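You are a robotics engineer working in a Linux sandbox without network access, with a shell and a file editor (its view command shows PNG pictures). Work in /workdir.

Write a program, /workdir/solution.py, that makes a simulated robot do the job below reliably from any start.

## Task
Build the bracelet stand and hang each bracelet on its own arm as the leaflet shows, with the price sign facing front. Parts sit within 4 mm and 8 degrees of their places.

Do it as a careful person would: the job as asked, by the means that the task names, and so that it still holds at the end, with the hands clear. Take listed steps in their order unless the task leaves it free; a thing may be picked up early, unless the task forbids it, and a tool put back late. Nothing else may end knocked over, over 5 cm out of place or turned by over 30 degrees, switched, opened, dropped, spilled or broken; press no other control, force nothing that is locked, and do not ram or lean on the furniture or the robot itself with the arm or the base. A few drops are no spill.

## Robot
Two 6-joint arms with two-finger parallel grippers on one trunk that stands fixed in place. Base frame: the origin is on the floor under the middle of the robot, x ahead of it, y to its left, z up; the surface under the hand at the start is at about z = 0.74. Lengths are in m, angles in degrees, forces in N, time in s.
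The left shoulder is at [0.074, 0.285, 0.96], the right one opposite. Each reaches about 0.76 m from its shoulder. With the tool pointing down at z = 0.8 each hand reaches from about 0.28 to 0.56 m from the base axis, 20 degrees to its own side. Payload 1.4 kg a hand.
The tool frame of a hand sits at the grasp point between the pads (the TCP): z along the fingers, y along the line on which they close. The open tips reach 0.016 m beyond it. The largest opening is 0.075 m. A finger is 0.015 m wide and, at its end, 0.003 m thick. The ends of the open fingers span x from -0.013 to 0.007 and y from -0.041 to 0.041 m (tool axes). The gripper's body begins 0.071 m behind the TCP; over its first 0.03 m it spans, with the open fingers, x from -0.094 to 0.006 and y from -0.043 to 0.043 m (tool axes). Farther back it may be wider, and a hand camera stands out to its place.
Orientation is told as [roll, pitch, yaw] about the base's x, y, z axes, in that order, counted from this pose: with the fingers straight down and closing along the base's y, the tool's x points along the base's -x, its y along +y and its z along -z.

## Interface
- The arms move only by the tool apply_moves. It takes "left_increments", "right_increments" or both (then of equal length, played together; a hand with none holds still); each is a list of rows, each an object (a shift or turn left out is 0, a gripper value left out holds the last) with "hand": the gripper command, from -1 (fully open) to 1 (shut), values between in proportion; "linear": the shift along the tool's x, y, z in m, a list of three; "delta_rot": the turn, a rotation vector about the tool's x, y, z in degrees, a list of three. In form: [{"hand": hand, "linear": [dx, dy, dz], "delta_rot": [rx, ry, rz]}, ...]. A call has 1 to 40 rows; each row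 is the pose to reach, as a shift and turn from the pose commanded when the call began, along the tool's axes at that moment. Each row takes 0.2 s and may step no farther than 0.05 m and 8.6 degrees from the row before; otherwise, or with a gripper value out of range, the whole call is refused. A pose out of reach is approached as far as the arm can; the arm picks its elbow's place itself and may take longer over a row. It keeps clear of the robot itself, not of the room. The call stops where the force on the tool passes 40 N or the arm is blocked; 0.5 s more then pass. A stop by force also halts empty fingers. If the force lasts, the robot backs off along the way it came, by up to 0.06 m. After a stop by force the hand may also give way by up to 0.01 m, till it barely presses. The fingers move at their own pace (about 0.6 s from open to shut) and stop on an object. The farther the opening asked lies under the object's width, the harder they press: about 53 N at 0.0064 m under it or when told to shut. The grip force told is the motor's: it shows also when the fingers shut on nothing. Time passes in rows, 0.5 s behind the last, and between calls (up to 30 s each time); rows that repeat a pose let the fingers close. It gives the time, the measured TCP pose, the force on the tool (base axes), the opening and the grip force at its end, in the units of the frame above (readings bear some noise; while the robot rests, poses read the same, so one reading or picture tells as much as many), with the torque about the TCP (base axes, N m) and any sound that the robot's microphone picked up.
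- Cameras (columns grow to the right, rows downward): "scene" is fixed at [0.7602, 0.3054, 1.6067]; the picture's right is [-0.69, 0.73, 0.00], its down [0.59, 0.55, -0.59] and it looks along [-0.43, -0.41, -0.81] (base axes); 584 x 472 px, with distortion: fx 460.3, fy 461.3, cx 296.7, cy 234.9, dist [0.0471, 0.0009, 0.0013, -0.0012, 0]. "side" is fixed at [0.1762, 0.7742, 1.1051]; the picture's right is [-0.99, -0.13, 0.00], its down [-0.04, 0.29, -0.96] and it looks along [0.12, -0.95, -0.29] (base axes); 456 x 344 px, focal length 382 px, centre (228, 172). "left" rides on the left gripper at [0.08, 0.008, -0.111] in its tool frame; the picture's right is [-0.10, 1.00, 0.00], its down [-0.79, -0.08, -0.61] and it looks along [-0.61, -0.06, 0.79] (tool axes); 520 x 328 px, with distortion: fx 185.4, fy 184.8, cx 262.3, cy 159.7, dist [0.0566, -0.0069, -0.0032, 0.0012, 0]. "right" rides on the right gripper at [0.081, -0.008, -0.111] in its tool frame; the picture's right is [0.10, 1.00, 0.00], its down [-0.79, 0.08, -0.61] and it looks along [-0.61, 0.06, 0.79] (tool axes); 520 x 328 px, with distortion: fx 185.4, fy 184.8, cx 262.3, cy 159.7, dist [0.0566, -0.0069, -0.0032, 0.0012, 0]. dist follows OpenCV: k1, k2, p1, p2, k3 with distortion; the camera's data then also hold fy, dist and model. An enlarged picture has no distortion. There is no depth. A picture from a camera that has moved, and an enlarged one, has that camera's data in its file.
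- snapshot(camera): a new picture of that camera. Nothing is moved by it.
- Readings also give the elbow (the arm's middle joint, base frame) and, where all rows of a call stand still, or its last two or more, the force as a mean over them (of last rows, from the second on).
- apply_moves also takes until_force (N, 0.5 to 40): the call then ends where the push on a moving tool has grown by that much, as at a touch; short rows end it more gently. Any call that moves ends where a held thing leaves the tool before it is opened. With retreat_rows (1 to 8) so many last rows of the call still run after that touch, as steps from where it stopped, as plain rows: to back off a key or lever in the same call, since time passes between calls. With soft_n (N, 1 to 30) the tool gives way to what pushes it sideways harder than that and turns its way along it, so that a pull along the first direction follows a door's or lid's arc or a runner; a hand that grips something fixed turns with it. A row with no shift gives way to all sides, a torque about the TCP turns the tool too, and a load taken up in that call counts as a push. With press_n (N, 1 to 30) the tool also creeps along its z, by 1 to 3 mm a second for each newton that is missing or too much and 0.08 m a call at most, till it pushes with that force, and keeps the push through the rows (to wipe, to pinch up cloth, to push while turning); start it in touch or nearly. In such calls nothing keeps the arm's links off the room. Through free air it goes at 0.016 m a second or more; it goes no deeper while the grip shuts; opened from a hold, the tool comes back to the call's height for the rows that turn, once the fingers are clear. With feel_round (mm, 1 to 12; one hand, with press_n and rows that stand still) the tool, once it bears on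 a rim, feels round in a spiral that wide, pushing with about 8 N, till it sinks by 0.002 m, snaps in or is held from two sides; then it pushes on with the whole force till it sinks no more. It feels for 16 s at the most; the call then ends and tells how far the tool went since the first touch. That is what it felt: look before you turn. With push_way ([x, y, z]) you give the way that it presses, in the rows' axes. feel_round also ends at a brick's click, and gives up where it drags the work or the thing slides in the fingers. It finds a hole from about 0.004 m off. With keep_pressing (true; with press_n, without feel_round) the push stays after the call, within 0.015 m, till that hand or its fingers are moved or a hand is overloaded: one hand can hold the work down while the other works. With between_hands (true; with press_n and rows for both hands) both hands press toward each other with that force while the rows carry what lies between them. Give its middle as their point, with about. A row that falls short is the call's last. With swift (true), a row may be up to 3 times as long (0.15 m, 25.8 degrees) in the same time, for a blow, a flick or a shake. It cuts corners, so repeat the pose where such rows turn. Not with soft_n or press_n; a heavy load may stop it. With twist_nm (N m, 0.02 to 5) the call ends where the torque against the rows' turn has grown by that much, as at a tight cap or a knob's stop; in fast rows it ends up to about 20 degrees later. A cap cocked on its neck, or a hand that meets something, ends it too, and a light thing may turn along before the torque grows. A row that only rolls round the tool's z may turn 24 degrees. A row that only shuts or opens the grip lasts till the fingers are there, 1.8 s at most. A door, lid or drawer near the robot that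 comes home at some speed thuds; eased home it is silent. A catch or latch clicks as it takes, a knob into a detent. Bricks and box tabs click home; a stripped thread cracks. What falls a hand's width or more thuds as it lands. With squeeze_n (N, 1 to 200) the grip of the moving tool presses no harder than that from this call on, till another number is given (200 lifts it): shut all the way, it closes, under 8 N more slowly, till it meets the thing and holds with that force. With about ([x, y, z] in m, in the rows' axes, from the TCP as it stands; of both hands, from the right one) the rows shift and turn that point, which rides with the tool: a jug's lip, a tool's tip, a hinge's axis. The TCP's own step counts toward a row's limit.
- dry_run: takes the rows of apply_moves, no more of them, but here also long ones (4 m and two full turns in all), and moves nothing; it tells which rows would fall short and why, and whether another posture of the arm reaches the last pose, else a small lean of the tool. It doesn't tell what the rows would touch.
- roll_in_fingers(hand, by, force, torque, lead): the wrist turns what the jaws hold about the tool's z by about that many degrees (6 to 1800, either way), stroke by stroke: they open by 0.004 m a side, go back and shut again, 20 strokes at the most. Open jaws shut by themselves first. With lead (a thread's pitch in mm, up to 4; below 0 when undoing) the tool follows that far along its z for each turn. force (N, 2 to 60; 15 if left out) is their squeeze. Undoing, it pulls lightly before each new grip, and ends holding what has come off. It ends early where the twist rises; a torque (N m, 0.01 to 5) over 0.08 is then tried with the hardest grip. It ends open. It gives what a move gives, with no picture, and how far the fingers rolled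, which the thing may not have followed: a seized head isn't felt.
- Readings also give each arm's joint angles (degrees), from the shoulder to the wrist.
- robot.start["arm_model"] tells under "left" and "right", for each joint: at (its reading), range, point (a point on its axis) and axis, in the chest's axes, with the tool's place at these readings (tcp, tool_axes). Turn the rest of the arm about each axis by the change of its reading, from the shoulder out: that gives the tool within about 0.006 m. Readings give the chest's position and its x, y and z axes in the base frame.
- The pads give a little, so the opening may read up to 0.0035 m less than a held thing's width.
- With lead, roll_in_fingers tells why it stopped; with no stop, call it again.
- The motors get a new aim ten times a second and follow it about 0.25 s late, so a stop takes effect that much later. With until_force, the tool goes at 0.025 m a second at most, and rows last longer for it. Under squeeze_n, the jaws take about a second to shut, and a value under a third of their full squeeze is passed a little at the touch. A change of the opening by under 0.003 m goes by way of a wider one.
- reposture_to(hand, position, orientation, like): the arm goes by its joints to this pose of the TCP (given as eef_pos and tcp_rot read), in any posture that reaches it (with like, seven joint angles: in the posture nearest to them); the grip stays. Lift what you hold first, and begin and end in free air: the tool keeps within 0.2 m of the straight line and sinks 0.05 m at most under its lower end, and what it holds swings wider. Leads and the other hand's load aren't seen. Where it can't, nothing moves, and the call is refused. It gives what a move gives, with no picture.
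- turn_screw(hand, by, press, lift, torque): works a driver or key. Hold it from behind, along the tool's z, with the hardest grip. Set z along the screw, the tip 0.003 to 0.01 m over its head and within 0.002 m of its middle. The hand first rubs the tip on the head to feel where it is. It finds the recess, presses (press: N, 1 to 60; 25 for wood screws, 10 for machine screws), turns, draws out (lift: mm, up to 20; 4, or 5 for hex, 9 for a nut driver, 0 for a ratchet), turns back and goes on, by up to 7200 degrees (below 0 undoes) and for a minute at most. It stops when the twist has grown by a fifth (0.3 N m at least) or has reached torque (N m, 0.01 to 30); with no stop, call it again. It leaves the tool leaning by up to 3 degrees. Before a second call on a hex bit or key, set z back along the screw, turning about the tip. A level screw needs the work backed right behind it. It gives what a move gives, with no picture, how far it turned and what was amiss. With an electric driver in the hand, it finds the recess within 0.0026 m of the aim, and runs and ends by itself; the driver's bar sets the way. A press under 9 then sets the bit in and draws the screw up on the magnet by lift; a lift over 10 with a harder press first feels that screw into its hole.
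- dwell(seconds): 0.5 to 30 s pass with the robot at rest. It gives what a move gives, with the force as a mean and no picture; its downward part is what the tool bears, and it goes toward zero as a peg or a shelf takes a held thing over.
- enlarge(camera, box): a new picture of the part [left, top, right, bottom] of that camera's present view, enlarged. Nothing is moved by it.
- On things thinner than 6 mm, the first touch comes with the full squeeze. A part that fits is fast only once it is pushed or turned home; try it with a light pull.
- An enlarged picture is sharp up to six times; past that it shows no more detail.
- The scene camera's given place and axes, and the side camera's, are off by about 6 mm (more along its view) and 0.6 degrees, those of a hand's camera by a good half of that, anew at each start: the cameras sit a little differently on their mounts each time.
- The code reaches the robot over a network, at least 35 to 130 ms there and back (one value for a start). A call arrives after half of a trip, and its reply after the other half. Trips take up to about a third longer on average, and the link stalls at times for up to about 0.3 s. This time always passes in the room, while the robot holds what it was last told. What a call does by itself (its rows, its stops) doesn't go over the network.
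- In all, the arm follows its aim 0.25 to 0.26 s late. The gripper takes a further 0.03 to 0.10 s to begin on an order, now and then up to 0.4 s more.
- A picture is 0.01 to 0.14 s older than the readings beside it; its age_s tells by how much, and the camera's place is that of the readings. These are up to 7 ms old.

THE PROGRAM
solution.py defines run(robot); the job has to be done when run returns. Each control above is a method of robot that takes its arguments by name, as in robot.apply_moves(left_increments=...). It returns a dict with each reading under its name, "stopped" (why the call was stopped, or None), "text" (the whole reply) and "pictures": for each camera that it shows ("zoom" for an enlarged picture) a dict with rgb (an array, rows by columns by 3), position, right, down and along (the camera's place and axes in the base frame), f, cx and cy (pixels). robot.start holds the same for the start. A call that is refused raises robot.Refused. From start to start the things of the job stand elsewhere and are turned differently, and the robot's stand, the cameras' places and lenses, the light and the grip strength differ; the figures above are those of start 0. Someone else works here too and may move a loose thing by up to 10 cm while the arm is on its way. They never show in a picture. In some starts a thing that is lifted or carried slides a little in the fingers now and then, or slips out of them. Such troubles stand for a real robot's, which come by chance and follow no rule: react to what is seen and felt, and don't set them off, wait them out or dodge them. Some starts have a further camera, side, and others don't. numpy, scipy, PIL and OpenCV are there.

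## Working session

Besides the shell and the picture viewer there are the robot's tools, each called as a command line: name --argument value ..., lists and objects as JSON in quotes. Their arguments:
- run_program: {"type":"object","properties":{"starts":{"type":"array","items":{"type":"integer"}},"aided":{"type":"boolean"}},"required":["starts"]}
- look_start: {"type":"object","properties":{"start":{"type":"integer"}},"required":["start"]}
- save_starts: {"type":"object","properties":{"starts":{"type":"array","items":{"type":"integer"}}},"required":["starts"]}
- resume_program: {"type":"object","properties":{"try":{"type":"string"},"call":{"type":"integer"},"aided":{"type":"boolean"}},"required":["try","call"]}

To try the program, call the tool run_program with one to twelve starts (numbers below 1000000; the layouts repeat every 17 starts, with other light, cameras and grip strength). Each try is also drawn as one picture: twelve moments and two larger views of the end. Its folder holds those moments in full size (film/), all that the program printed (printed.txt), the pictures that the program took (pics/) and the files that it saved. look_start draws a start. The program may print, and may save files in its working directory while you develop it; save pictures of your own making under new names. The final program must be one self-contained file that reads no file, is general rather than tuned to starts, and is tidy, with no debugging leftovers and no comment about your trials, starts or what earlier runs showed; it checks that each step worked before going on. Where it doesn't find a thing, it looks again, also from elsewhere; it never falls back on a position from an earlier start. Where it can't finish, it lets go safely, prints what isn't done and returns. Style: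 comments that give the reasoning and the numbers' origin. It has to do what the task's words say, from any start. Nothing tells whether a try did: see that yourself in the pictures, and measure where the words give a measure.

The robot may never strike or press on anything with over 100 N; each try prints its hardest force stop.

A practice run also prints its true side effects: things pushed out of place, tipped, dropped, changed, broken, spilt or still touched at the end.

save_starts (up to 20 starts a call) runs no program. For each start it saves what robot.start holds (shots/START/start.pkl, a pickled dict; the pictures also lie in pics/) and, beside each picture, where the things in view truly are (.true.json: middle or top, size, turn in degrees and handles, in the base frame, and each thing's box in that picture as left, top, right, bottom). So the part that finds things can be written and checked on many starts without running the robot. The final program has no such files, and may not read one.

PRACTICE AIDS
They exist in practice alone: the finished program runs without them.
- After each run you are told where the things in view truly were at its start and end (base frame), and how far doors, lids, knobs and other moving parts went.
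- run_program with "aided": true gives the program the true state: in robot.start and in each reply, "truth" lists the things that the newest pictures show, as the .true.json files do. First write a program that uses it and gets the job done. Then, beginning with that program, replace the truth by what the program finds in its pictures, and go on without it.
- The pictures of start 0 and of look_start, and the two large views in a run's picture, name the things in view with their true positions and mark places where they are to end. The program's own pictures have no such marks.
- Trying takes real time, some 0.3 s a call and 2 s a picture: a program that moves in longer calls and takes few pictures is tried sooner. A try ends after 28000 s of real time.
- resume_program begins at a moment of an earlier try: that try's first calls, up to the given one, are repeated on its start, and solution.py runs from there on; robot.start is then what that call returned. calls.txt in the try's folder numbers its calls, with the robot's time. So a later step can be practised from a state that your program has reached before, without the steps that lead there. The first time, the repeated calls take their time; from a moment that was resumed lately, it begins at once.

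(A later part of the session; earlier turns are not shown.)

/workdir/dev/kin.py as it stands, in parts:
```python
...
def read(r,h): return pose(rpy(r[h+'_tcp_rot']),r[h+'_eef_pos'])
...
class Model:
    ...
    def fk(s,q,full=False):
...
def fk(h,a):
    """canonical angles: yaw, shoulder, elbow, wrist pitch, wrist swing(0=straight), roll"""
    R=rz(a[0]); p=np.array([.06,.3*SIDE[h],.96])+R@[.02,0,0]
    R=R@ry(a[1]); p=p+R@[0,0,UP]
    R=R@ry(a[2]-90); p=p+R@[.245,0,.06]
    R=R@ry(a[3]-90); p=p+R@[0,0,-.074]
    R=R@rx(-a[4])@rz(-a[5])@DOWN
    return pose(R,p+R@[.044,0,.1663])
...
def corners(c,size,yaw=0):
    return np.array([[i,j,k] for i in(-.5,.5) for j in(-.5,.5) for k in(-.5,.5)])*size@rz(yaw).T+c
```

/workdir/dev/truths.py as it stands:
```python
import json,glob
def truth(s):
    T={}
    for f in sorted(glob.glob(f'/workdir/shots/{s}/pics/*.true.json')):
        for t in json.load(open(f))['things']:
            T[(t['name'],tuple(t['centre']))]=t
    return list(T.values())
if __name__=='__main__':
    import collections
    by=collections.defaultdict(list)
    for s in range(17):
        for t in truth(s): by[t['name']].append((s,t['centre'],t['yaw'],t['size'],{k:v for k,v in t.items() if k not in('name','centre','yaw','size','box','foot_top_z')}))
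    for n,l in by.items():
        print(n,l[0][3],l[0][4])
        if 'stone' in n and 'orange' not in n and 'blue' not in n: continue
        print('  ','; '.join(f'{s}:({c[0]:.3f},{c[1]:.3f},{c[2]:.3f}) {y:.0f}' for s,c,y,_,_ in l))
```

```bash
mkdir -p /workdir/src; cd /workdir/src; cat > a_geometry.py <<'E'
"""Builds the bracelet stand and hangs the bracelets as its leaflet shows.

The arms know their own place only to some millimetres and degrees, and the joints of the stand leave
0.3 mm of play a side, so everything is done by sight:
  * One Kalman filter holds the poses of all things, the arms' joint errors and the cameras' mounts.
    Every picture corrects it by matching the edges of the things' known shapes.
  * A planner samples grasps that suit both the picking and the placing, and passes a part from hand
    to hand where no single grasp does.
  * The motion layer takes the joints' friction out of small moves.
Lengths are in metres and angles in degrees; only twists (shift, turn) hold radians.
"""
import cv2
import numpy as np
from scipy.ndimage import gaussian_filter1d, maximum_filter
from scipy.spatial import ConvexHull
from scipy.spatial.distance import cdist
from scipy.spatial.transform import Rotation

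TABLE = 0.74
EYE = np.eye(4)
norm = np.linalg.norm


# ---------------------------------------------------------------------------------------------- poses
# A pose is a 4x4 matrix. These helpers also take arrays and then give stacks of poses.

def at(x=0.0, y=0.0, z=0.0):
    x, y, z = np.broadcast_arrays(x, y, z)
    T = np.empty(x.shape + (4, 4))
    T[...] = EYE
    T[..., 0, 3], T[..., 1, 3], T[..., 2, 3] = x, y, z
    return T


def turn(axis, degrees):
    a = np.radians(degrees)
    i, j = (axis + 1) % 3, (axis + 2) % 3
    T = at(np.zeros(np.shape(a)))
    T[..., i, i] = T[..., j, j] = np.cos(a)
    T[..., j, i] = np.sin(a)
    T[..., i, j] = -np.sin(a)
    return T


def rx(degrees):
    return turn(0, degrees)


def ry(degrees):
    return turn(1, degrees)


def rz(degrees):
    return turn(2, degrees)


def inv(T):
    U = np.zeros(T.shape)
    U[..., :3, :3] = T[..., :3, :3].swapaxes(-1, -2)
    U[..., :3, 3:] = -U[..., :3, :3] @ T[..., :3, 3:]
    U[..., 3, 3] = 1
    return U


def apply(T, points):
    return np.asarray(points) @ T[..., :3, :3].swapaxes(-1, -2) + T[..., None, :3, 3]


def chain(*sets):
    """All products of one pose from each set."""
    out = EYE[None]
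    for s in sets:
        out = (out[:, None] @ np.reshape(s, (1, -1, 4, 4))).reshape(-1, 4, 4)
    return out


def from_twist(v):
    T = at(*v[:3])
    T[:3, :3] = cv2.Rodrigues(np.array(v[3:], float))[0]
    return T


def to_twist(T):
    return np.r_[T[:3, 3], Rotation.from_matrix(T[:3, :3]).as_rotvec()]


def adjoint(T):
    """Carries a twist from the axes of T into those of its parent."""
    A = np.zeros((6, 6))
    A[:3, :3] = A[3:, 3:] = T[:3, :3]
    A[:3, 3:] = np.cross(T[:3, 3], T[:3, :3].T).T
    return A


def gap(A, B):
    """Distance and angle between two poses."""
    cos = ((A[..., :3, :3] * B[..., :3, :3]).sum((-1, -2)) - 1) / 2
    return norm(A[..., :3, 3] - B[..., :3, 3], axis=-1), np.degrees(np.arccos(np.clip(cos, -1, 1)))


def line(A, B, step):
    """Poses along the straight way from A (left out) to B."""
    v = to_twist(inv(A) @ B)
    n = int(max(norm(v[:3]), 0.2 * norm(v[3:])) / step) + 1
    return np.array([A @ from_twist(v * i / n) for i in range(1, n + 1)])


def spread(shift, degrees):
    """Covariance of a twist; each argument is one standard deviation or three."""
    return np.diag(np.r_[shift * np.ones(3), np.radians(degrees) * np.ones(3)] ** 2)


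DOWN = ry(180)


def tool(x, y, z, yaw=0.0, tilt=0.0):
    """Tool pose with the fingers tilted from straight down toward the heading yaw."""
    return at(x, y, z) @ rz(yaw) @ ry(-np.asarray(tilt)) @ DOWN


# ----------------------------------------------------------------------------------------- kinematics
# Link lengths and ranges are those of robot.start["arm_model"]. The joints are yaw, shoulder, elbow,
# wrist pitch, wrist swing and roll, counted alike for both arms.

SIDES = {"left": 1, "right": -1}
UPPER_ARM, FOREARM, FOREARM_BEND = 0.264, np.hypot(0.245, 0.06), np.degrees(np.arctan2(0.06, 0.245))
WRIST, TCP = 0.074, np.array([0.044, 0.0, 0.1663])
# The elbow is kept from its stretched position and the swing from the wrist's singular one.
LOW = np.array([-115, -86, 27, -85, -76, -115.0])
HIGH = np.array([115, 115, 172, 85, 76, 115.0])
JOINT_AXES = np.array([[0, 0, 1], [0, 1, 0], [0, 1, 0], [0, 1, 0], [-1, 0, 0], [0, 0, -1.0]])


def links(side, q):
    """The frames behind each of the six joints, and the tool's."""
    q = np.moveaxis(q, -1, 0)
    frames = [at(0.06, 0.3 * side, 0.96) @ rz(q[0])]
    for step in (at(0.02) @ ry(q[1]), at(z=UPPER_ARM) @ ry(q[2] - 90), at(0.245, 0, 0.06) @ ry(q[3] - 90),
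                 at(z=-WRIST) @ rx(-q[4]), rz(-q[5]), DOWN @ at(*TCP)):
        frames.append(frames[-1] @ step)
    return frames


def forward(side, q):
    return links(side, q)[-1]


def inverse(side, T):
    """Joint angles for tool poses; NaN where a pose is too far."""
    R = T[..., :3, :3]
    w = T[..., :3, 3] - R @ TCP - [0.06, 0.3 * side, 0.96]
    yaw = np.arctan2(w[..., 1], w[..., 0])
    outward = np.stack([np.cos(yaw), np.sin(yaw), 0 * yaw], -1)
    across = np.stack([-np.sin(yaw), np.cos(yaw), 0 * yaw], -1)
    tilt = np.arctan2((R[..., 2] * outward).sum(-1), -R[..., 2, 2])
    swing = -np.arcsin(np.clip((R[..., 2] * across).sum(-1), -1, 1))
    roll = np.arctan2((R[..., 0] * across).sum(-1), (R[..., 1] * across).sum(-1))
    r = np.hypot(w[..., 0], w[..., 1]) - 0.02 - WRIST * np.sin(tilt)
    h = w[..., 2] + WRIST * np.cos(tilt)
    cos = (r * r + h * h - UPPER_ARM ** 2 - FOREARM ** 2) / (2 * UPPER_ARM * FOREARM)
    bend = np.arccos(np.where(abs(cos) <= 1, cos, np.nan))
    shoulder = np.arctan2(r, h) - np.arctan2(FOREARM * np.sin(bend), UPPER_ARM + FOREARM * cos)
    elbow = bend + np.radians(FOREARM_BEND)
    return np.degrees(np.stack([yaw, shoulder, elbow, np.pi - tilt - shoulder - elbow, swing, roll], -1))


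def headroom(q):
    """Degrees left to the nearest end of a joint's range."""
    return np.nan_to_num(np.minimum(q - LOW, HIGH - q).min(-1), nan=-99)


def jacobian(side, q):
    """Twists of the six joints in the base frame, per radian, as columns."""
    frames = np.array(links(side, q)[:6])
    axes = (frames[:, :3, :3] @ JOINT_AXES[..., None])[..., 0]
    return np.c_[np.cross(frames[:, :3, 3], axes), axes].T


# Balls (x, y, z, radius) that fill the arm, by link. The sizes were measured in pictures of the robot.
ARM_BALLS = {
    1: [(0, 0, z, 0.042) for z in (0, 0.06, 0.12, 0.17, 0.22)],
    2: [(0, 0, 0, 0.048), (0.05, 0, 0.05, 0.042), (0.1, 0, 0.06, 0.038), (0.15, 0, 0.06, 0.038),
        (0.2, 0, 0.06, 0.038), (0.245, 0, 0.06, 0.044)],
    3: [(0.04, 0, -0.03, 0.04), (0.05, 0, -0.074, 0.034), (0.078, 0, -0.074, 0.036), (0, 0, -0.074, 0.034)],
    6: [(-0.044, 0, -0.11, 0.033), (-0.044, 0, -0.14, 0.033), (-0.08, 0, -0.098, 0.02),  # motors
        (0.088, 0, -0.121, 0.027), (0.05, 0, -0.126, 0.014), (0.025, 0, -0.128, 0.013),  # camera and its rod
        (0.0, 0, -0.13, 0.013)]
       + [(x, y, -0.077, 0.016) for x in (-0.082, -0.057, -0.032, -0.007) for y in (-0.03, 0, 0.03)]
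       + [(x, 0, -0.066, 0.011) for x in (-0.036, -0.02, -0.004)],
}
# A finger is a triangular plate that thickens toward its root; y counts outward from its pad.
FINGER_BALLS = np.array([(x, y, z, r) for z, y, r, xs in (
    (0.0135, 0.001, 0.0027, (-0.002, 0.0045)), (0.007, 0.002, 0.004, (-0.009, -0.003, 0.0032)),
    (-0.001, 0.004, 0.005, (-0.016, -0.007, 0.002)), (-0.011, 0.007, 0.007, (-0.024, -0.012, 0.0)),
    (-0.024, 0.010, 0.0095, (-0.038, -0.02, -0.003)), (-0.04, 0.014, 0.012, (-0.062, -0.044, -0.025, -0.006)),
    (-0.06, 0.02, 0.017, (-0.047, -0.028, -0.009)), (-0.056, 0.014, 0.013, (-0.091, -0.07))) for x in xs])
RADII = np.r_[[b[3] for balls in ARM_BALLS.values() for b in balls], FINGER_BALLS[:, 3], FINGER_BALLS[:, 3]]
FINGERS = slice(-2 * len(FINGER_BALLS), None)
HAND = slice(FINGERS.start - len(ARM_BALLS[6]), None)
PALM = slice(HAND.start, FINGERS.start)
FULL_OPEN = 0.075


def hand_balls(opening):
    finger = FINGER_BALLS[:, :3] + [0, opening / 2, 0]
    return np.vstack([np.array(ARM_BALLS[6])[:, :3], finger, finger * [1, -1, 1]])


def arm_balls(side, q, opening):
    frames = links(side, q)
    return np.concatenate([apply(frames[k], np.array(ARM_BALLS[k])[:, :3]) for k in (1, 2, 3)]
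                          + [apply(frames[6], hand_balls(opening))], -2)
E
cat > /tmp/t.py <<'E'
import sys; sys.path[:0]=['/workdir/src','/workdir/dev']
from a_geometry import *
import kin
r=np.random.default_rng(0); q=r.uniform(LOW*.6,HIGH*.6,(5,6)); q[:,2]+=40
for h,s in SIDES.items():
    T=forward(s,q); print(abs(T-[kin.fk(h,a) for a in q]).max(), abs(inverse(s,T)-q).max(1))
J=jacobian(1,q[0]); 
for j in range(6):
    d=q[0].copy(); d[j]+=1e-3; print(abs(to_twist(forward(1,d)@inv(forward(1,q[0])))/np.radians(1e-3)-J[:,j]).max(),end=' ')
print(arm_balls(1,q,.03).shape,RADII.shape)
E
python /tmp/t.py
```

```text
2.220446049250313e-16 [3.60000000e+02 1.42108547e-14 4.26325641e-14 6.39488462e-14
 1.59872116e-14]
2.220446049250313e-16 [3.60000000e+02 1.42108547e-14 4.26325641e-14 6.39488462e-14
 1.42108547e-14]
2.618004915244665e-06 8.377565114708885e-06 1.0555070202561412e-05 1.2517388538468843e-05 1.2614117650411316e-05 7.723101066323124e-06 (5, 83, 3) (83,)
```

```bash
cd /workdir/src; cat > b_shapes.py <<'E'


# --------------------------------------------------------------------------------------------- shapes

class Solid:
    """A convex piece of a thing. For collisions it counts as its box, or as a drum about an axis."""

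    def __init__(self, corners, paint=None, axis=None):
        self.corners = V = np.asarray(corners, float)
        self.paint, self.axis = paint, axis
        self.middle, self.half = (V.max(0) + V.min(0)) / 2, (V.max(0) - V.min(0)) / 2
        self.radius = norm(V - self.middle, axis=1).max()
        hull = ConvexHull(V)
        normals = hull.equations[:, :3]
        edges = np.array([(face[k - 1], face[k - 2], f, g) for f, face in enumerate(hull.simplices)
                          for k, g in enumerate(hull.neighbors[f]) if g > f and normals[f] @ normals[g] < 1 - 1e-7])
        self.ends, self.normals = V[edges[:, :2]], normals[edges[:, 2:]]
        self.crease = self.normals.prod(1).sum(1) < 0.5
        self.planes = np.unique(hull.equations.round(7), axis=0)

    def outline(self, eye):
        """The edges that show from the eye: the silhouette and the sharp creases."""
        facing = ((eye - self.ends[:, :1]) * self.normals).sum(2) > 0
        return self.ends[(facing[:, 0] != facing[:, 1]) | (self.crease & facing[:, 0])]

    def hides(self, points, eye, grow=-1e-4):
        depth = points @ self.planes[:, :3].T + self.planes[:, 3] - grow
        slope = (eye - points) @ self.planes[:, :3].T
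        cross = -depth / np.where(slope == 0, 1e-12, slope)
        return np.where(slope < 0, cross, 0).max(1) < np.where(slope >= 0, cross, 1).min(1)

    def distance(self, points):
        d = abs(points - self.middle)
        if self.axis is None:
            d -= self.half
        else:
            a = self.axis
            d = np.stack([np.hypot(d[:, a - 1], d[:, a - 2]) - self.half[a - 1], d[:, a] - self.half[a]], 1)
        return norm(np.maximum(d, 0), axis=1) + np.minimum(d.max(1), 0)


def behind_balls(points, eye, centres, radii):
    """Whether a ball lies between each point and the eye."""
    rays, centres = points - eye, centres - eye
    lengths = norm(rays, axis=1, keepdims=True)
    along = (rays / lengths) @ centres.T
    chord = radii ** 2 - (centres ** 2).sum(1) + along ** 2
    return ((chord > 0) & (along > 0) & (along - np.sqrt(abs(chord)) < lengths)).any(1)


class Beads:
    """A bracelet: a ring of beads about the y axis."""
    COUNT, CIRCLE, BEAD = 20, 0.0345, 0.0055

    def __init__(self, paint):
        self.paint, self.middle, self.radius = paint, np.zeros(3), self.CIRCLE + self.BEAD
        self.centres = (ry(np.arange(self.COUNT) * 360 / self.COUNT) @ at(z=self.CIRCLE))[:, :3, 3]
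        self.corners = np.vstack([self.centres * self.radius / self.CIRCLE + [0, s * self.BEAD, 0] for s in (-1, 1)])

    def outline(self, eye):
        u = np.cross(eye - self.centres, [0.3, 0.5, 0.8])
        v = np.cross(eye - self.centres, u)
        a = np.linspace(0, 2 * np.pi, 25)[:, None, None]
        rim = self.centres + self.BEAD * (np.cos(a) * u / norm(u, axis=1)[:, None]
                                          + np.sin(a) * v / norm(v, axis=1)[:, None])
        return np.stack([rim[:-1], rim[1:]], 2).reshape(-1, 2, 3)

    def hides(self, points, eye, grow=-2e-4):
        return behind_balls(points, eye, self.centres, self.BEAD + grow)

    def distance(self, points):
        return np.hypot(np.hypot(points[:, 0], points[:, 2]) - self.CIRCLE, points[:, 1]) - self.BEAD


def rectangle(width, depth, z, x=0.0, y=0.0):
    return [(x + i * width / 2, y + j * depth / 2, z) for i, j in ((1, 1), (-1, 1), (-1, -1), (1, -1))]


def circle(radius, z, x=0.0, y=0.0):
    a = np.arange(28) * 2 * np.pi / 28
    return list(zip(x + 1.004 * radius * np.cos(a), y + 1.004 * radius * np.sin(a), z + 0 * a))


def box(width, depth, bottom, top, paint=None, x=0.0, y=0.0):
    return Solid(rectangle(width, depth, bottom, x, y) + rectangle(width, depth, top, x, y), paint)


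def lathed(profile, paint, axis=2):
    return Solid(np.roll(sum((circle(r, z) for r, z in profile), []), axis - 2, 1), paint, axis)


class Shape:
    """What a kind of thing looks like, how it may lie and, for a part, how it can be held.

    marks: outlines of holes, counter-clockwise seen from outside.
    rests: its poses on a level surface, the one in which it is laid out first.
    turns: the turns that leave it the same.
    """

    def __init__(self, solids, marks=(), rests=(EYE,), turns=(EYE,), balls=(), grasps=()):
        self.solids, self.rests, self.turns = solids, np.array(rests), np.array(turns)
        self.marks = [np.array(m) for m in marks]
        self.corners = np.vstack([s.corners for s in solids])
        self.middle = (self.corners.max(0) + self.corners.min(0)) / 2
        self.radius = norm(self.corners - self.middle, axis=1).max()
        self.balls = np.array(balls)
        if len(grasps):
            self.grasps, self.widths, self.costs = self.usable(grasps)

    def outline(self, eye):
        edges = [s.outline(eye) for s in self.solids]
        edges += [np.stack([m, np.roll(m, 1, 0)], 1) for m in self.marks
                  if np.cross(m[1] - m[0], m[2] - m[1]) @ (eye - m[0]) > 0]
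        return np.vstack(edges)

    def distance(self, points):
        return np.min([s.distance(points.reshape(-1, 3)) for s in self.solids], 0).reshape(points.shape[:-1])

    def usable(self, families):
        """Joins families (hand poses, width, costs) and drops the grasps in which the part meets the palm."""
        grasps = np.vstack([f[0] for f in families])
        widths, costs = (np.concatenate([f[k] * np.ones(len(f[0])) for f in families]) for k in (1, 2))
        palm = np.array(ARM_BALLS[6])
        free = (self.distance(apply(grasps, palm[:, :3])) - palm[:, 3]).min(1) > 0.006
        return grasps[free], widths[free], costs[free]


# A grasp is the hand's pose in the part's frame. The pads' middle lies 7 mm beyond the TCP.
PAD = np.array([-0.001, 0, 0.007])


def pinch(*sets):
    """Grasps that put the pads' middle at each product of the sets, closing along y, fingers along -z."""
    return chain(*sets, DOWN @ at(*-PAD))


def around(step):
    return np.arange(-180.0, 180, step)


# All sizes below were measured by fitting the shapes to enlarged pictures.
TENON, BASE_TOP, BAR_HALF = 0.018, 0.026, 0.0165


def post_shape(length):
    def tenon(end, inward):
        return Solid(rectangle(0.011, 0.011, end) + rectangle(0.014, 0.014, end + inward * 0.0015)
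                     + rectangle(0.014, 0.014, end + inward * TENON), "wood")

    heights = np.arange(length - 0.031, 0.028, -0.014)
    return Shape([box(0.0236, 0.0236, TENON, length - TENON, "wood"), tenon(0, 1), tenon(length, -1)],
                 rests=[EYE, at(-length / 2, 0, 0.012) @ ry(90)],
                 turns=chain([EYE, at(z=length) @ rx(180)], rz(around(90))),
                 balls=[(0, 0, z, 0.015) for z in np.linspace(0.012, length - 0.012, int(length / 0.015))],
                 grasps=[(pinch(at(z=h), rz(around(90)), ry(around(10))), 0.024, 0.0) for h in heights])


def bar_shape():
    arms = [lathed([(0.0155, s * 0.014), (0.0155, s * 0.083), (0.0146, s * 0.0851), (0.0125, s * 0.086)], "linen", 0)
            for s in (-1, 1)]
    leans = np.arange(-70, 71, 14)
    # The block's flat sides set the bar straight in the hand and take a push best; the farther out on an
    # arm, the more easily the bar pivots between the pads.
    grasps = [(pinch(at(z=0.002), rz([0, 180]), ry(around(10))), 0.033, 0.0)]
    for x in (-0.072, -0.05, -0.032, 0.032, 0.05, 0.072):
        family = pinch(at(x), rx(around(10)), rz([0, 180]), ry(leans))
        # The finger's plate must not reach over the block, which stands out from the linen.
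        block = apply(inv(family), [(np.sign(x) * 0.014, y, z) for y in (-0.0165, 0.0165) for z in (-0.0165, 0.0165)])
        over = (block[..., 0] < 0.009) & (block[..., 2] < 0.018) & (block[..., 0] > block[..., 2] - 0.023)
        grasps.append((family[~over.any(1)], 0.031, 0.6 + 12 * abs(x)))
    return Shape([box(0.028, 0.033, -BAR_HALF, BAR_HALF, "wood")] + arms,
                 rests=[at(z=BAR_HALF)], turns=rz([0, 180]), grasps=grasps,
                 balls=[(x, 0, 0, 0.018) for x in np.linspace(-0.074, 0.074, 11)] + [(0, 0, 0, 0.023)])


def cone_shape():
    return Shape([lathed([(0.014, 0.012), (0.014, 0.024)], "wood"),
                  lathed([(0.0125, 0.024), (0.0047, 0.0705), (0.0035, 0.0717)], "linen"),
                  lathed([(0.004, 0), (0.005, 0.001), (0.005, 0.012)], "wood")],
                 rests=[EYE, at(-0.03, 0, 0.0185) @ ry(101)], turns=rz(around(10)),
                 balls=[(0, 0, z, r) for z, r in ((0.005, 0.006), (0.019, 0.015), (0.036, 0.012), (0.05, 0.009),
                                                   (0.064, 0.008))],
                 # The collar gives the pads a line to bear on, the taper hardly more than a point.
                 grasps=[(pinch(at(z=z), rz(around(10)), ry(around(10))), width, cost)
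                         for z, width, cost in ((0.0245, 0.028, 0.0), (0.05, 0.019, 2.0))])


def sign_shape():
    # Held by its faces only: a card buckles when squeezed edge to edge.
    return Shape([box(0.07, 0.003, 0, 0.05, "card")],
                 rests=[EYE, at(0, -0.025, 0.0015) @ rx(-90), at(0, 0.025, 0.0015) @ rx(90)],
                 balls=[(x, 0, z, 0.007) for x in np.linspace(-0.03, 0.03, 6) for z in np.linspace(0.005, 0.045, 4)],
                 grasps=[(pinch(at(x, 0, z), rz([0, 180]), ry(around(10))), 0.003, 25 * abs(x))
                         for x in (-0.025, -0.012, 0, 0.012, 0.025) for z in (0.026, 0.038)])


def bracelet_shape(colour):
    beads = Beads(colour)
    steps = around(360 / Beads.COUNT)
    between = chain(ry(steps + 180 / Beads.COUNT), at(z=Beads.CIRCLE))
    # Pinching two neighbouring beads along the ring's axis leaves the hole free for the bar.
    grasps = [(pinch(between, rz([0, 180]), ry(lean)), 0.011, abs(lean) / 60) for lean in (-45, -30, -15, 0, 15, 30, 45)]
    return Shape([beads], rests=[at(z=0.046), at(z=Beads.BEAD) @ rx(90)], turns=chain(rz([0, 180]), ry(steps)),
                 balls=np.c_[beads.centres, np.full(Beads.COUNT, 0.006)], grasps=grasps)


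# The stand's frame has its front toward -y, so +x is the right in the leaflet's pictures.
POSTS = {"short post": (0.0895, -0.046), "medium post": (0.1445, 0.029), "tall post": (0.1995, 0.104)}
CONE_HOLE, SIGN_SLOT, SIGN_DEPTH = (0.055, -0.109), (-0.045, -0.109), 0.01
# Where the leaflet hangs each bracelet, in the order of its steps 5 and 6: post and place along the bar.
BRACELETS = {"pink": ("tall post", 0.052), "blue": ("tall post", -0.052),
             "black": ("medium post", 0.052), "green": ("medium post", -0.052),
             "orange": ("short post", 0.052), "red": ("short post", -0.052)}
HOLDER_SLOTS = (-0.055, 0, 0.055)

SHAPES = {name: post_shape(length) for name, (length, _) in POSTS.items()}
SHAPES.update({colour: bracelet_shape(colour) for colour in BRACELETS})
SHAPES.update(
    bar=bar_shape(), cone=cone_shape(), sign=sign_shape(),
    base=Shape([box(0.2, 0.26, 0, BASE_TOP, "wood")],
               [rectangle(0.0146, 0.0146, BASE_TOP, 0, y) for _, y in POSTS.values()]
               + [circle(0.0054, BASE_TOP, *CONE_HOLE), rectangle(0.0712, 0.0042, BASE_TOP, *SIGN_SLOT)]),
    rack=Shape([box(0.22, 0.117, 0, 0.024, "dark", y=-0.033)],
               [rectangle(0.015, 0.015, 0.024), circle(0.0055, 0.024, 0.065, -0.068)]),
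    holder=Shape([box(0.072, 0.156, 0, 0.006, "tray")]
                 + [box(0.072, 0.0037, 0.006, 0.029, "tray", y=y + s * 0.0085) for y in HOLDER_SLOTS for s in (-1, 1)]),
    # The robot's own crossbar and mast.
    trunk=Shape([box(0.22, 0.92, 0.778, 0.845, x=0.048), box(0.14, 0.14, 0.845, 1.8, x=-0.02)]
                + [box(0.09, 0.09, 0.845, 0.96, x=0.06, y=y) for y in (-0.3, 0.3)]))


def clearance(points, radii, obstacles, far=0.03):
    """Least gap, up to far, between each set of balls and the table or any (shape, pose) obstacle."""
    room = np.minimum(points[..., 2] - TABLE - radii, far)
    low, high = points.min((0, 1)), points.max((0, 1))
    for shape, T in obstacles:
        middle = T[:3, :3] @ shape.middle + T[:3, 3]
        if norm(middle - np.clip(middle, low, high)) > shape.radius + 0.05 + far:
            continue
        offset = points - middle
        near = np.einsum("ijk,ijk->ij", offset, offset) < (shape.radius + far + radii) ** 2
        if near.any():
            gaps = shape.distance(apply(inv(T), points[near])) - np.broadcast_to(radii, near.shape)[near]
            room[near] = np.minimum(room[near], gaps)
    return room.min(1)
E
cat > /workdir/dev/build.py <<'E'
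import glob,sys
def build(out='/workdir/dev/sol.py',upto='z'):
    s=''.join(open(f).read() for f in sorted(glob.glob('/workdir/src/[a-z]_*.py')) if f.split('/')[-1][0]<=upto)
    open(out,'w').write(s)
if __name__=='__main__': build(*sys.argv[1:])
E
cd /workdir/dev; python build.py; cat > feas.py <<'E'
from sol import *
from truths import truth
import time
def layout(s):
    W={};nb=0;rings={}
    for t in truth(s):
        n=t['name'];c=t['centre'];y=t['yaw']
        if n=='stand base': W['base']=('base',at(c[0],c[1],TABLE)@rz(y))
        elif n in POSTS: W[n]=(n,at(c[0],c[1],TABLE+(0 if n=='short post' else .006))@rz(y))
        elif n=='ring cone': W['cone']=('cone',at(c[0],c[1],TABLE))
        elif 'sign' in n: W['sign']=('sign',at(c[0],c[1],.754)@rz(y))
        elif 'linen' in n: W['bar%d'%nb]=('bar',at(c[0],c[1],TABLE+BAR_HALF)@rz(y));nb+=1
        elif 'stone' in n: k=n.split()[0]; W[k]=(k,at(*c)@rz(y+90))
    for k in('orange','blue'):
        T=W[k][1].copy();T[2,3]=TABLE; W['holder '+k]=('holder',T)
    T=W['tall post'][1].copy();T[:3,3]=(T[:3,3]+W['medium post'][1][:3,3])/2;T[2,3]=TABLE; W['rack']=('rack',T)
    W['trunk']=('trunk',EYE)
    return W
def feasible(side,H,offs,opening,obs,margin=.001):
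    """H hand poses; offs list of functions"""
    idx=np.arange(len(H)); 
    Q=[inverse(side,f(H)) for f in offs]; hr=np.min([headroom(q) for q in Q],0); idx=idx[hr>0]
    for q in Q:
        if len(idx): idx=idx[clearance(arm_balls(side,q[idx],opening),RADII,obs)>margin]
    ok=np.zeros(len(H),bool); ok[idx]=True; return ok
if __name__=='__main__':
  for s in range(17):
    t0=time.time(); W=layout(s); B=W['base'][1]; out=[]
    if s==0: B=at(.045)@B; W['base']=('base',B)
    posts=sorted(POSTS,key=lambda n:-(B@at(y=POSTS[n][1]))[0,3])
    jobs=[(n,B@at(0,POSTS[n][1],BASE_TOP-TENON)) for n in posts]
    bars=sorted([n for n in W if n.startswith('bar')],key=lambda n:W[n][1][0,3])
    top={n:B@at(0,POSTS[n][1],BASE_TOP-2*TENON+POSTS[n][0]+BAR_HALF) for n in POSTS}
    jobs+=[(b,top[n]) for b,n in zip(bars,posts[::-1])]
    jobs+=[('cone',B@at(*CONE_HOLE,BASE_TOP-.012)),('sign',B@at(*SIGN_SLOT,BASE_TOP-.01))]
    jobs+=[(c,top[n]@at(x,0,-.009)@rz(90)) for c,(n,x) in BRACELETS.items()]
    for n,goal in jobs:
        k,T=W[n]; sh=SHAPES[k]; obs=[(SHAPES[a],X) for m,(a,X) in W.items() if m!=n]
        G=sh.grasps; w=sh.widths.max()+.012; pick={};place={}
        turns=sh.turns[:4] if k in POSTS else sh.turns
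        for h,side in SIDES.items():
            pick[h]=feasible(side,T@G,[lambda H:H,lambda H:H@at(z=-.035),lambda H:at(z=.035)@H],w,obs)
            pre=(lambda H:at(z=.03)@H) if k not in BRACELETS else (lambda H:at(*(B[:3,0]*np.sign(BRACELETS[k][1])*.05))@H)
            if len(turns)>8:
                p=feasible(side,goal@G,[lambda H:H,lambda H:H@at(z=-.035),pre],w,obs)
                if k=='cone': key=np.round(G[:,2,:]*1e3).astype(int)
                else: key=np.round(inv(G)[:,:3,3]*1e4).astype(int)
                good={tuple(x) for x in key[p]}; place[h]=np.array([tuple(x) in good for x in key])
            else: place[h]=np.any([feasible(side,goal@S@G,[lambda H:H,lambda H:H@at(z=-.035),pre],w,obs) for S in turns],0)
        c=lambda m:('%.1f'%sh.costs[m].min()) if m.any() else '-'
        d=[(sh.costs[pick[h]&place[h]].min(),h[0]) for h in SIDES if (pick[h]&place[h]).any()]
        if d and min(d)[0]<.3: out.append(f'{n[:4]}:{min(d)[1]}')
        else: out.append(f'{n[:4]}:'+(f'{min(d)[1]}{min(d)[0]:.1f}' if d else 'HO')+f'[{c(pick["left"])}/{c(pick["right"])}>{c(place["left"])}/{c(place["right"])}]')
        W[n]=(k,goal)
    print(s,' '.join(out),'%.0fs'%(time.time()-t0),flush=True)
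E
python feas.py
```

```text
0 tall:HO[-/->-/-] medi:HO[-/->-/-] shor:HO[-/->-/-] bar0:HO[-/->-/-] bar1:HO[-/->-/-] bar2:HO[-/->-/-] cone:HO[-/->-/-] sign:HO[-/->-/-] pink:HO[-/->-/-] blue:HO[-/->-/-] blac:HO[-/->-/-] gree:HO[-/->-/-] oran:HO[-/->-/-] red:HO[-/->-/-] 1s
1 shor:HO[-/->-/-] medi:HO[-/->-/-] tall:HO[-/->-/-] bar0:HO[-/->-/-] bar1:HO[-/->-/-] bar2:HO[-/->-/-] cone:HO[-/->-/-] sign:HO[-/->-/-] pink:HO[-/->-/-] blue:HO[-/->-/-] blac:HO[-/->-/-] gree:HO[-/->-/-] oran:HO[-/->-/-] red:HO[-/->-/-] 1s
2 tall:HO[-/->-/-] medi:HO[-/->-/-] shor:HO[-/->-/-] bar0:HO[-/->-/-] bar2:HO[-/->-/-] bar1:HO[-/->-/-] cone:HO[-/->-/-] sign:HO[-/->-/-] pink:HO[-/->-/-] blue:HO[-/->-/-] blac:HO[-/->-/-] gree:HO[-/->-/-] oran:HO[-/->-/-] red:HO[-/->-/-] 1s
3 tall:HO[-/->-/-] medi:HO[-/->-/-] shor:HO[-/->-/-] bar0:HO[-/->-/-] bar1:HO[-/->-/-] bar2:HO[-/->-/-] cone:HO[-/->-/-] sign:HO[-/->-/-] pink:HO[-/->-/-] blue:HO[-/->-/-] blac:HO[-/->-/-] gree:HO[-/->-/-] oran:HO[-/->-/-] red:HO[-/->-/-] 1s
4 tall:HO[-/->-/-] medi:HO[-/->-/-] shor:HO[-/->-/-] bar0:HO[-/->-/-] bar1:HO[-/->-/-] bar2:HO[-/->-/-] cone:HO[-/->-/-] sign:HO[-/->-/-] pink:HO[-/->-/-] blue:HO[-/->-/-] blac:HO[-/->-/-] gree:HO[-/->-/-] oran:HO[-/->-/-] red:HO[-/->-/-] 1s
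5 tall:HO[-/->-/-] medi:HO[-/->-/-] shor:HO[-/->-/-] bar0:HO[-/->-/-] bar1:HO[-/->-/-] bar2:HO[-/->-/-] cone:HO[-/->-/-] sign:HO[-/->-/-] pink:HO[-/->-/-] blue:HO[-/->-/-] blac:HO[-/->-/-] gree:HO[-/->-/-] oran:HO[-/->-/-] red:HO[-/->-/-] 1s
6 tall:HO[-/->-/-] medi:HO[-/->-/-] shor:HO[-/->-/-] bar1:HO[-/->-/-] bar2:HO[-/->-/-] bar0:HO[-/->-/-] cone:HO[-/->-/-] sign:HO[-/->-/-] pink:HO[-/->-/-] blue:HO[-/->-/-] blac:HO[-/->-/-] gree:HO[-/->-/-] oran:HO[-/->-/-] red:HO[-/->-/-] 1s
7 tall:HO[-/->-/-] medi:HO[-/->-/-] shor:HO[-/->-/-] bar1:HO[-/->-/-] bar0:HO[-/->-/-] bar2:HO[-/->-/-] cone:HO[-/->-/-] sign:HO[-/->-/-] pink:HO[-/->-/-] blue:HO[-/->-/-] blac:HO[-/->-/-] gree:HO[-/->-/-] oran:HO[-/->-/-] red:HO[-/->-/-] 1s
8 tall:HO[-/->-/-] medi:HO[-/->-/-] shor:HO[-/->-/-] bar0:HO[-/->-/-] bar1:HO[-/->-/-] bar2:HO[-/->-/-] cone:HO[-/->-/-] sign:HO[-/->-/-] pink:HO[-/->-/-] blue:HO[-/->-/-] blac:HO[-/->-/-] gree:HO[-/->-/-] oran:HO[-/->-/-] red:HO[-/->-/-] 1s
9 tall:HO[-/->-/-] medi:HO[-/->-/-] shor:HO[-/->-/-] bar0:HO[-/->-/-] bar1:HO[-/->-/-] bar2:HO[-/->-/-] cone:HO[-/->-/-] sign:HO[-/->-/-] pink:HO[-/->-/-] blue:HO[-/->-/-] blac:HO[-/->-/-] gree:HO[-/->-/-] oran:HO[-/->-/-] red:HO[-/->-/-] 1s
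10 tall:HO[-/->-/-] medi:HO[-/->-/-] shor:HO[-/->-/-] bar0:HO[-/->-/-] bar1:HO[-/->-/-] bar2:HO[-/->-/-] cone:HO[-/->-/-] sign:HO[-/->-/-] pink:HO[-/->-/-] blue:HO[-/->-/-] blac:HO[-/->-/-] gree:HO[-/->-/-] oran:HO[-/->-/-] red:HO[-/->-/-] 1s
11 shor:HO[-/->-/-] medi:HO[-/->-/-] tall:HO[-/->-/-] bar0:HO[-/->-/-] bar1:HO[-/->-/-] bar2:HO[-/->-/-] cone:HO[-/->-/-] sign:HO[-/->-/-] pink:HO[-/->-/-] blue:HO[-/->-/-] blac:HO[-/->-/-] gree:HO[-/->-/-] oran:HO[-/->-/-] red:HO[-/->-/-] 1s
12 tall:HO[-/->-/-] medi:HO[-/->-/-] shor:HO[-/->-/-] bar1:HO[-/->-/-] bar0:HO[-/->-/-] bar2:HO[-/->-/-] cone:HO[-/->-/-] sign:HO[-/->-/-] pink:HO[-/->-/-] blue:HO[-/->-/-] blac:HO[-/->-/-] gree:HO[-/->-/-] oran:HO[-/->-/-] red:HO[-/->-/-] 1s
13 shor:HO[-/->-/-] medi:HO[-/->-/-] tall:HO[-/->-/-] bar1:HO[-/->-/-] bar2:HO[-/->-/-] bar0:HO[-/->-/-] cone:HO[-/->-/-] sign:HO[-/->-/-] pink:HO[-/->-/-] blue:HO[-/->-/-] blac:HO[-/->-/-] gree:HO[-/->-/-] oran:HO[-/->-/-] red:HO[-/->-/-] 1s
14 tall:HO[-/->-/-] medi:HO[-/->-/-] shor:HO[-/->-/-] bar0:HO[-/->-/-] bar2:HO[-/->-/-] bar1:HO[-/->-/-] cone:HO[-/->-/-] sign:HO[-/->-/-] pink:HO[-/->-/-] blue:HO[-/->-/-] blac:HO[-/->-/-] gree:HO[-/->-/-] oran:HO[-/->-/-] red:HO[-/->-/-] 1s
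15 tall:HO[-/->-/-] medi:HO[-/->-/-] shor:HO[-/->-/-] bar2:HO[-/->-/-] bar0:HO[-/->-/-] bar1:HO[-/->-/-] cone:HO[-/->-/-] sign:HO[-/->-/-] pink:HO[-/->-/-] blue:HO[-/->-/-] blac:HO[-/->-/-] gree:HO[-/->-/-] oran:HO[-/->-/-] red:HO[-/->-/-] 1s
16 tall:HO[-/->-/-] medi:HO[-/->-/-] shor:HO[-/->-/-] bar0:HO[-/->-/-] bar1:HO[-/->-/-] bar2:HO[-/->-/-] cone:HO[-/->-/-] sign:HO[-/->-/-] pink:HO[-/->-/-] blue:HO[-/->-/-] blac:HO[-/->-/-] gree:HO[-/->-/-] oran:HO[-/->-/-] red:HO[-/->-/-] 1s
```

```bash
cd /workdir/src; sed -i 's/for z in (0, 0.06, 0.12, 0.17, 0.22)\]/for z in (0.07, 0.12, 0.17, 0.22)]/' a_geometry.py; sed -i 's/box(0.09, 0.09, 0.845, 0.96, x=0.06, y=y)/box(0.09, 0.09, 0.845, 0.9, x=0.06, y=y)/' b_shapes.py; cd ../dev; python build.py; python feas.py
```

```text
0 tall:r medi:r shor:r bar0:l bar1:l bar2:r1.0[1.0/1.0>0.0/0.0] cone:r2.0[-/0.0>2.0/2.0] sign:r pink:l blue:r blac:r gree:l oran:r red:r 2s
1 shor:l medi:l tall:r bar0:l bar1:l1.0[0.0/->1.0/1.0] bar2:l1.2[0.0/->1.0/1.0] cone:HO[0.0/0.0>2.0/-] sign:r pink:l blue:l blac:l gree:l0.5[0.0/->0.5/0.2] oran:HO[0.0/->-/-] red:HO[-/0.0>-/-] 1s
2 tall:r medi:r shor:l bar0:l bar2:l bar1:l cone:r2.0[-/0.0>2.0/2.0] sign:r pink:l blue:r blac:r gree:l oran:l red:r 2s
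3 tall:r medi:r shor:r bar0:l bar1:l bar2:l cone:r sign:r pink:l blue:r blac:r gree:l oran:l red:r 2s
4 tall:r medi:r shor:r bar0:l bar1:l bar2:l cone:r sign:r pink:l blue:r blac:r gree:l oran:l red:r 2s
5 tall:r medi:r shor:r bar0:l bar1:l1.0[0.0/1.0>0.0/0.0] bar2:HO[1.0/->1.0/1.0] cone:r sign:r pink:r blue:r blac:r gree:l oran:r red:r 2s
6 tall:r medi:l shor:r bar1:l bar2:l bar0:l cone:r2.0[0.0/0.0>2.0/2.0] sign:r pink:l blue:l blac:l gree:l oran:l red:r 2s
7 tall:r medi:r shor:r bar1:l bar0:HO[0.0/->1.0/0.0] bar2:HO[-/->1.0/1.0] cone:r sign:r pink:r blue:r blac:r gree:l oran:l red:r 2s
8 tall:r medi:r shor:HO[-/->0.0/0.0] bar0:l bar1:l bar2:HO[1.0/->1.0/1.0] cone:r sign:r pink:l blue:r blac:r gree:l oran:l red:r 2s
9 tall:r medi:l shor:r bar0:l bar1:l bar2:l1.0[1.0/->0.0/0.0] cone:r sign:r pink:l blue:r blac:r gree:l oran:l red:r 2s
10 tall:r medi:r shor:r bar0:l bar1:l bar2:l1.0[0.0/->0.0/0.0] cone:r sign:r pink:l blue:r blac:l gree:l oran:l red:r 2s
11 shor:r medi:r tall:r bar0:l bar1:l1.5[0.0/1.5>1.0/1.0] bar2:l1.5[1.0/->1.0/1.0] cone:HO[-/0.0>-/-] sign:r pink:l blue:r blac:r gree:HO[0.0/->-/0.2] oran:HO[0.0/0.0>-/-] red:HO[-/0.0>-/-] 1s
12 tall:r medi:r shor:r bar1:l bar0:l bar2:l1.0[1.0/->0.0/0.0] cone:r sign:r pink:l blue:r blac:r gree:l oran:l red:r 2s
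13 shor:l medi:r tall:r bar1:l bar2:l1.0[0.0/1.0>1.0/1.0] bar0:l1.0[0.0/0.0>1.0/1.0] cone:r2.0[-/2.0>0.0/0.0] sign:r pink:l blue:r blac:r gree:HO[0.0/->-/0.2] oran:HO[0.0/0.2>-/0.5] red:r0.5[-/0.0>-/0.5] 2s
14 tall:r medi:r shor:l bar0:l bar2:l bar1:l1.0[0.0/->0.0/0.0] cone:l sign:HO[-/->0.0/0.0] pink:l blue:l blac:l gree:l oran:l red:r 2s
15 tall:r medi:r shor:r bar2:l bar0:l bar1:l cone:r2.0[-/0.0>2.0/2.0] sign:r pink:l blue:l blac:l gree:l oran:l red:r 2s
16 tall:r medi:r shor:l bar0:l bar1:HO[0.0/->1.0/0.0] bar2:HO[-/->1.0/1.0] cone:r sign:r pink:r blue:r blac:r gree:l oran:l red:r 2s
```

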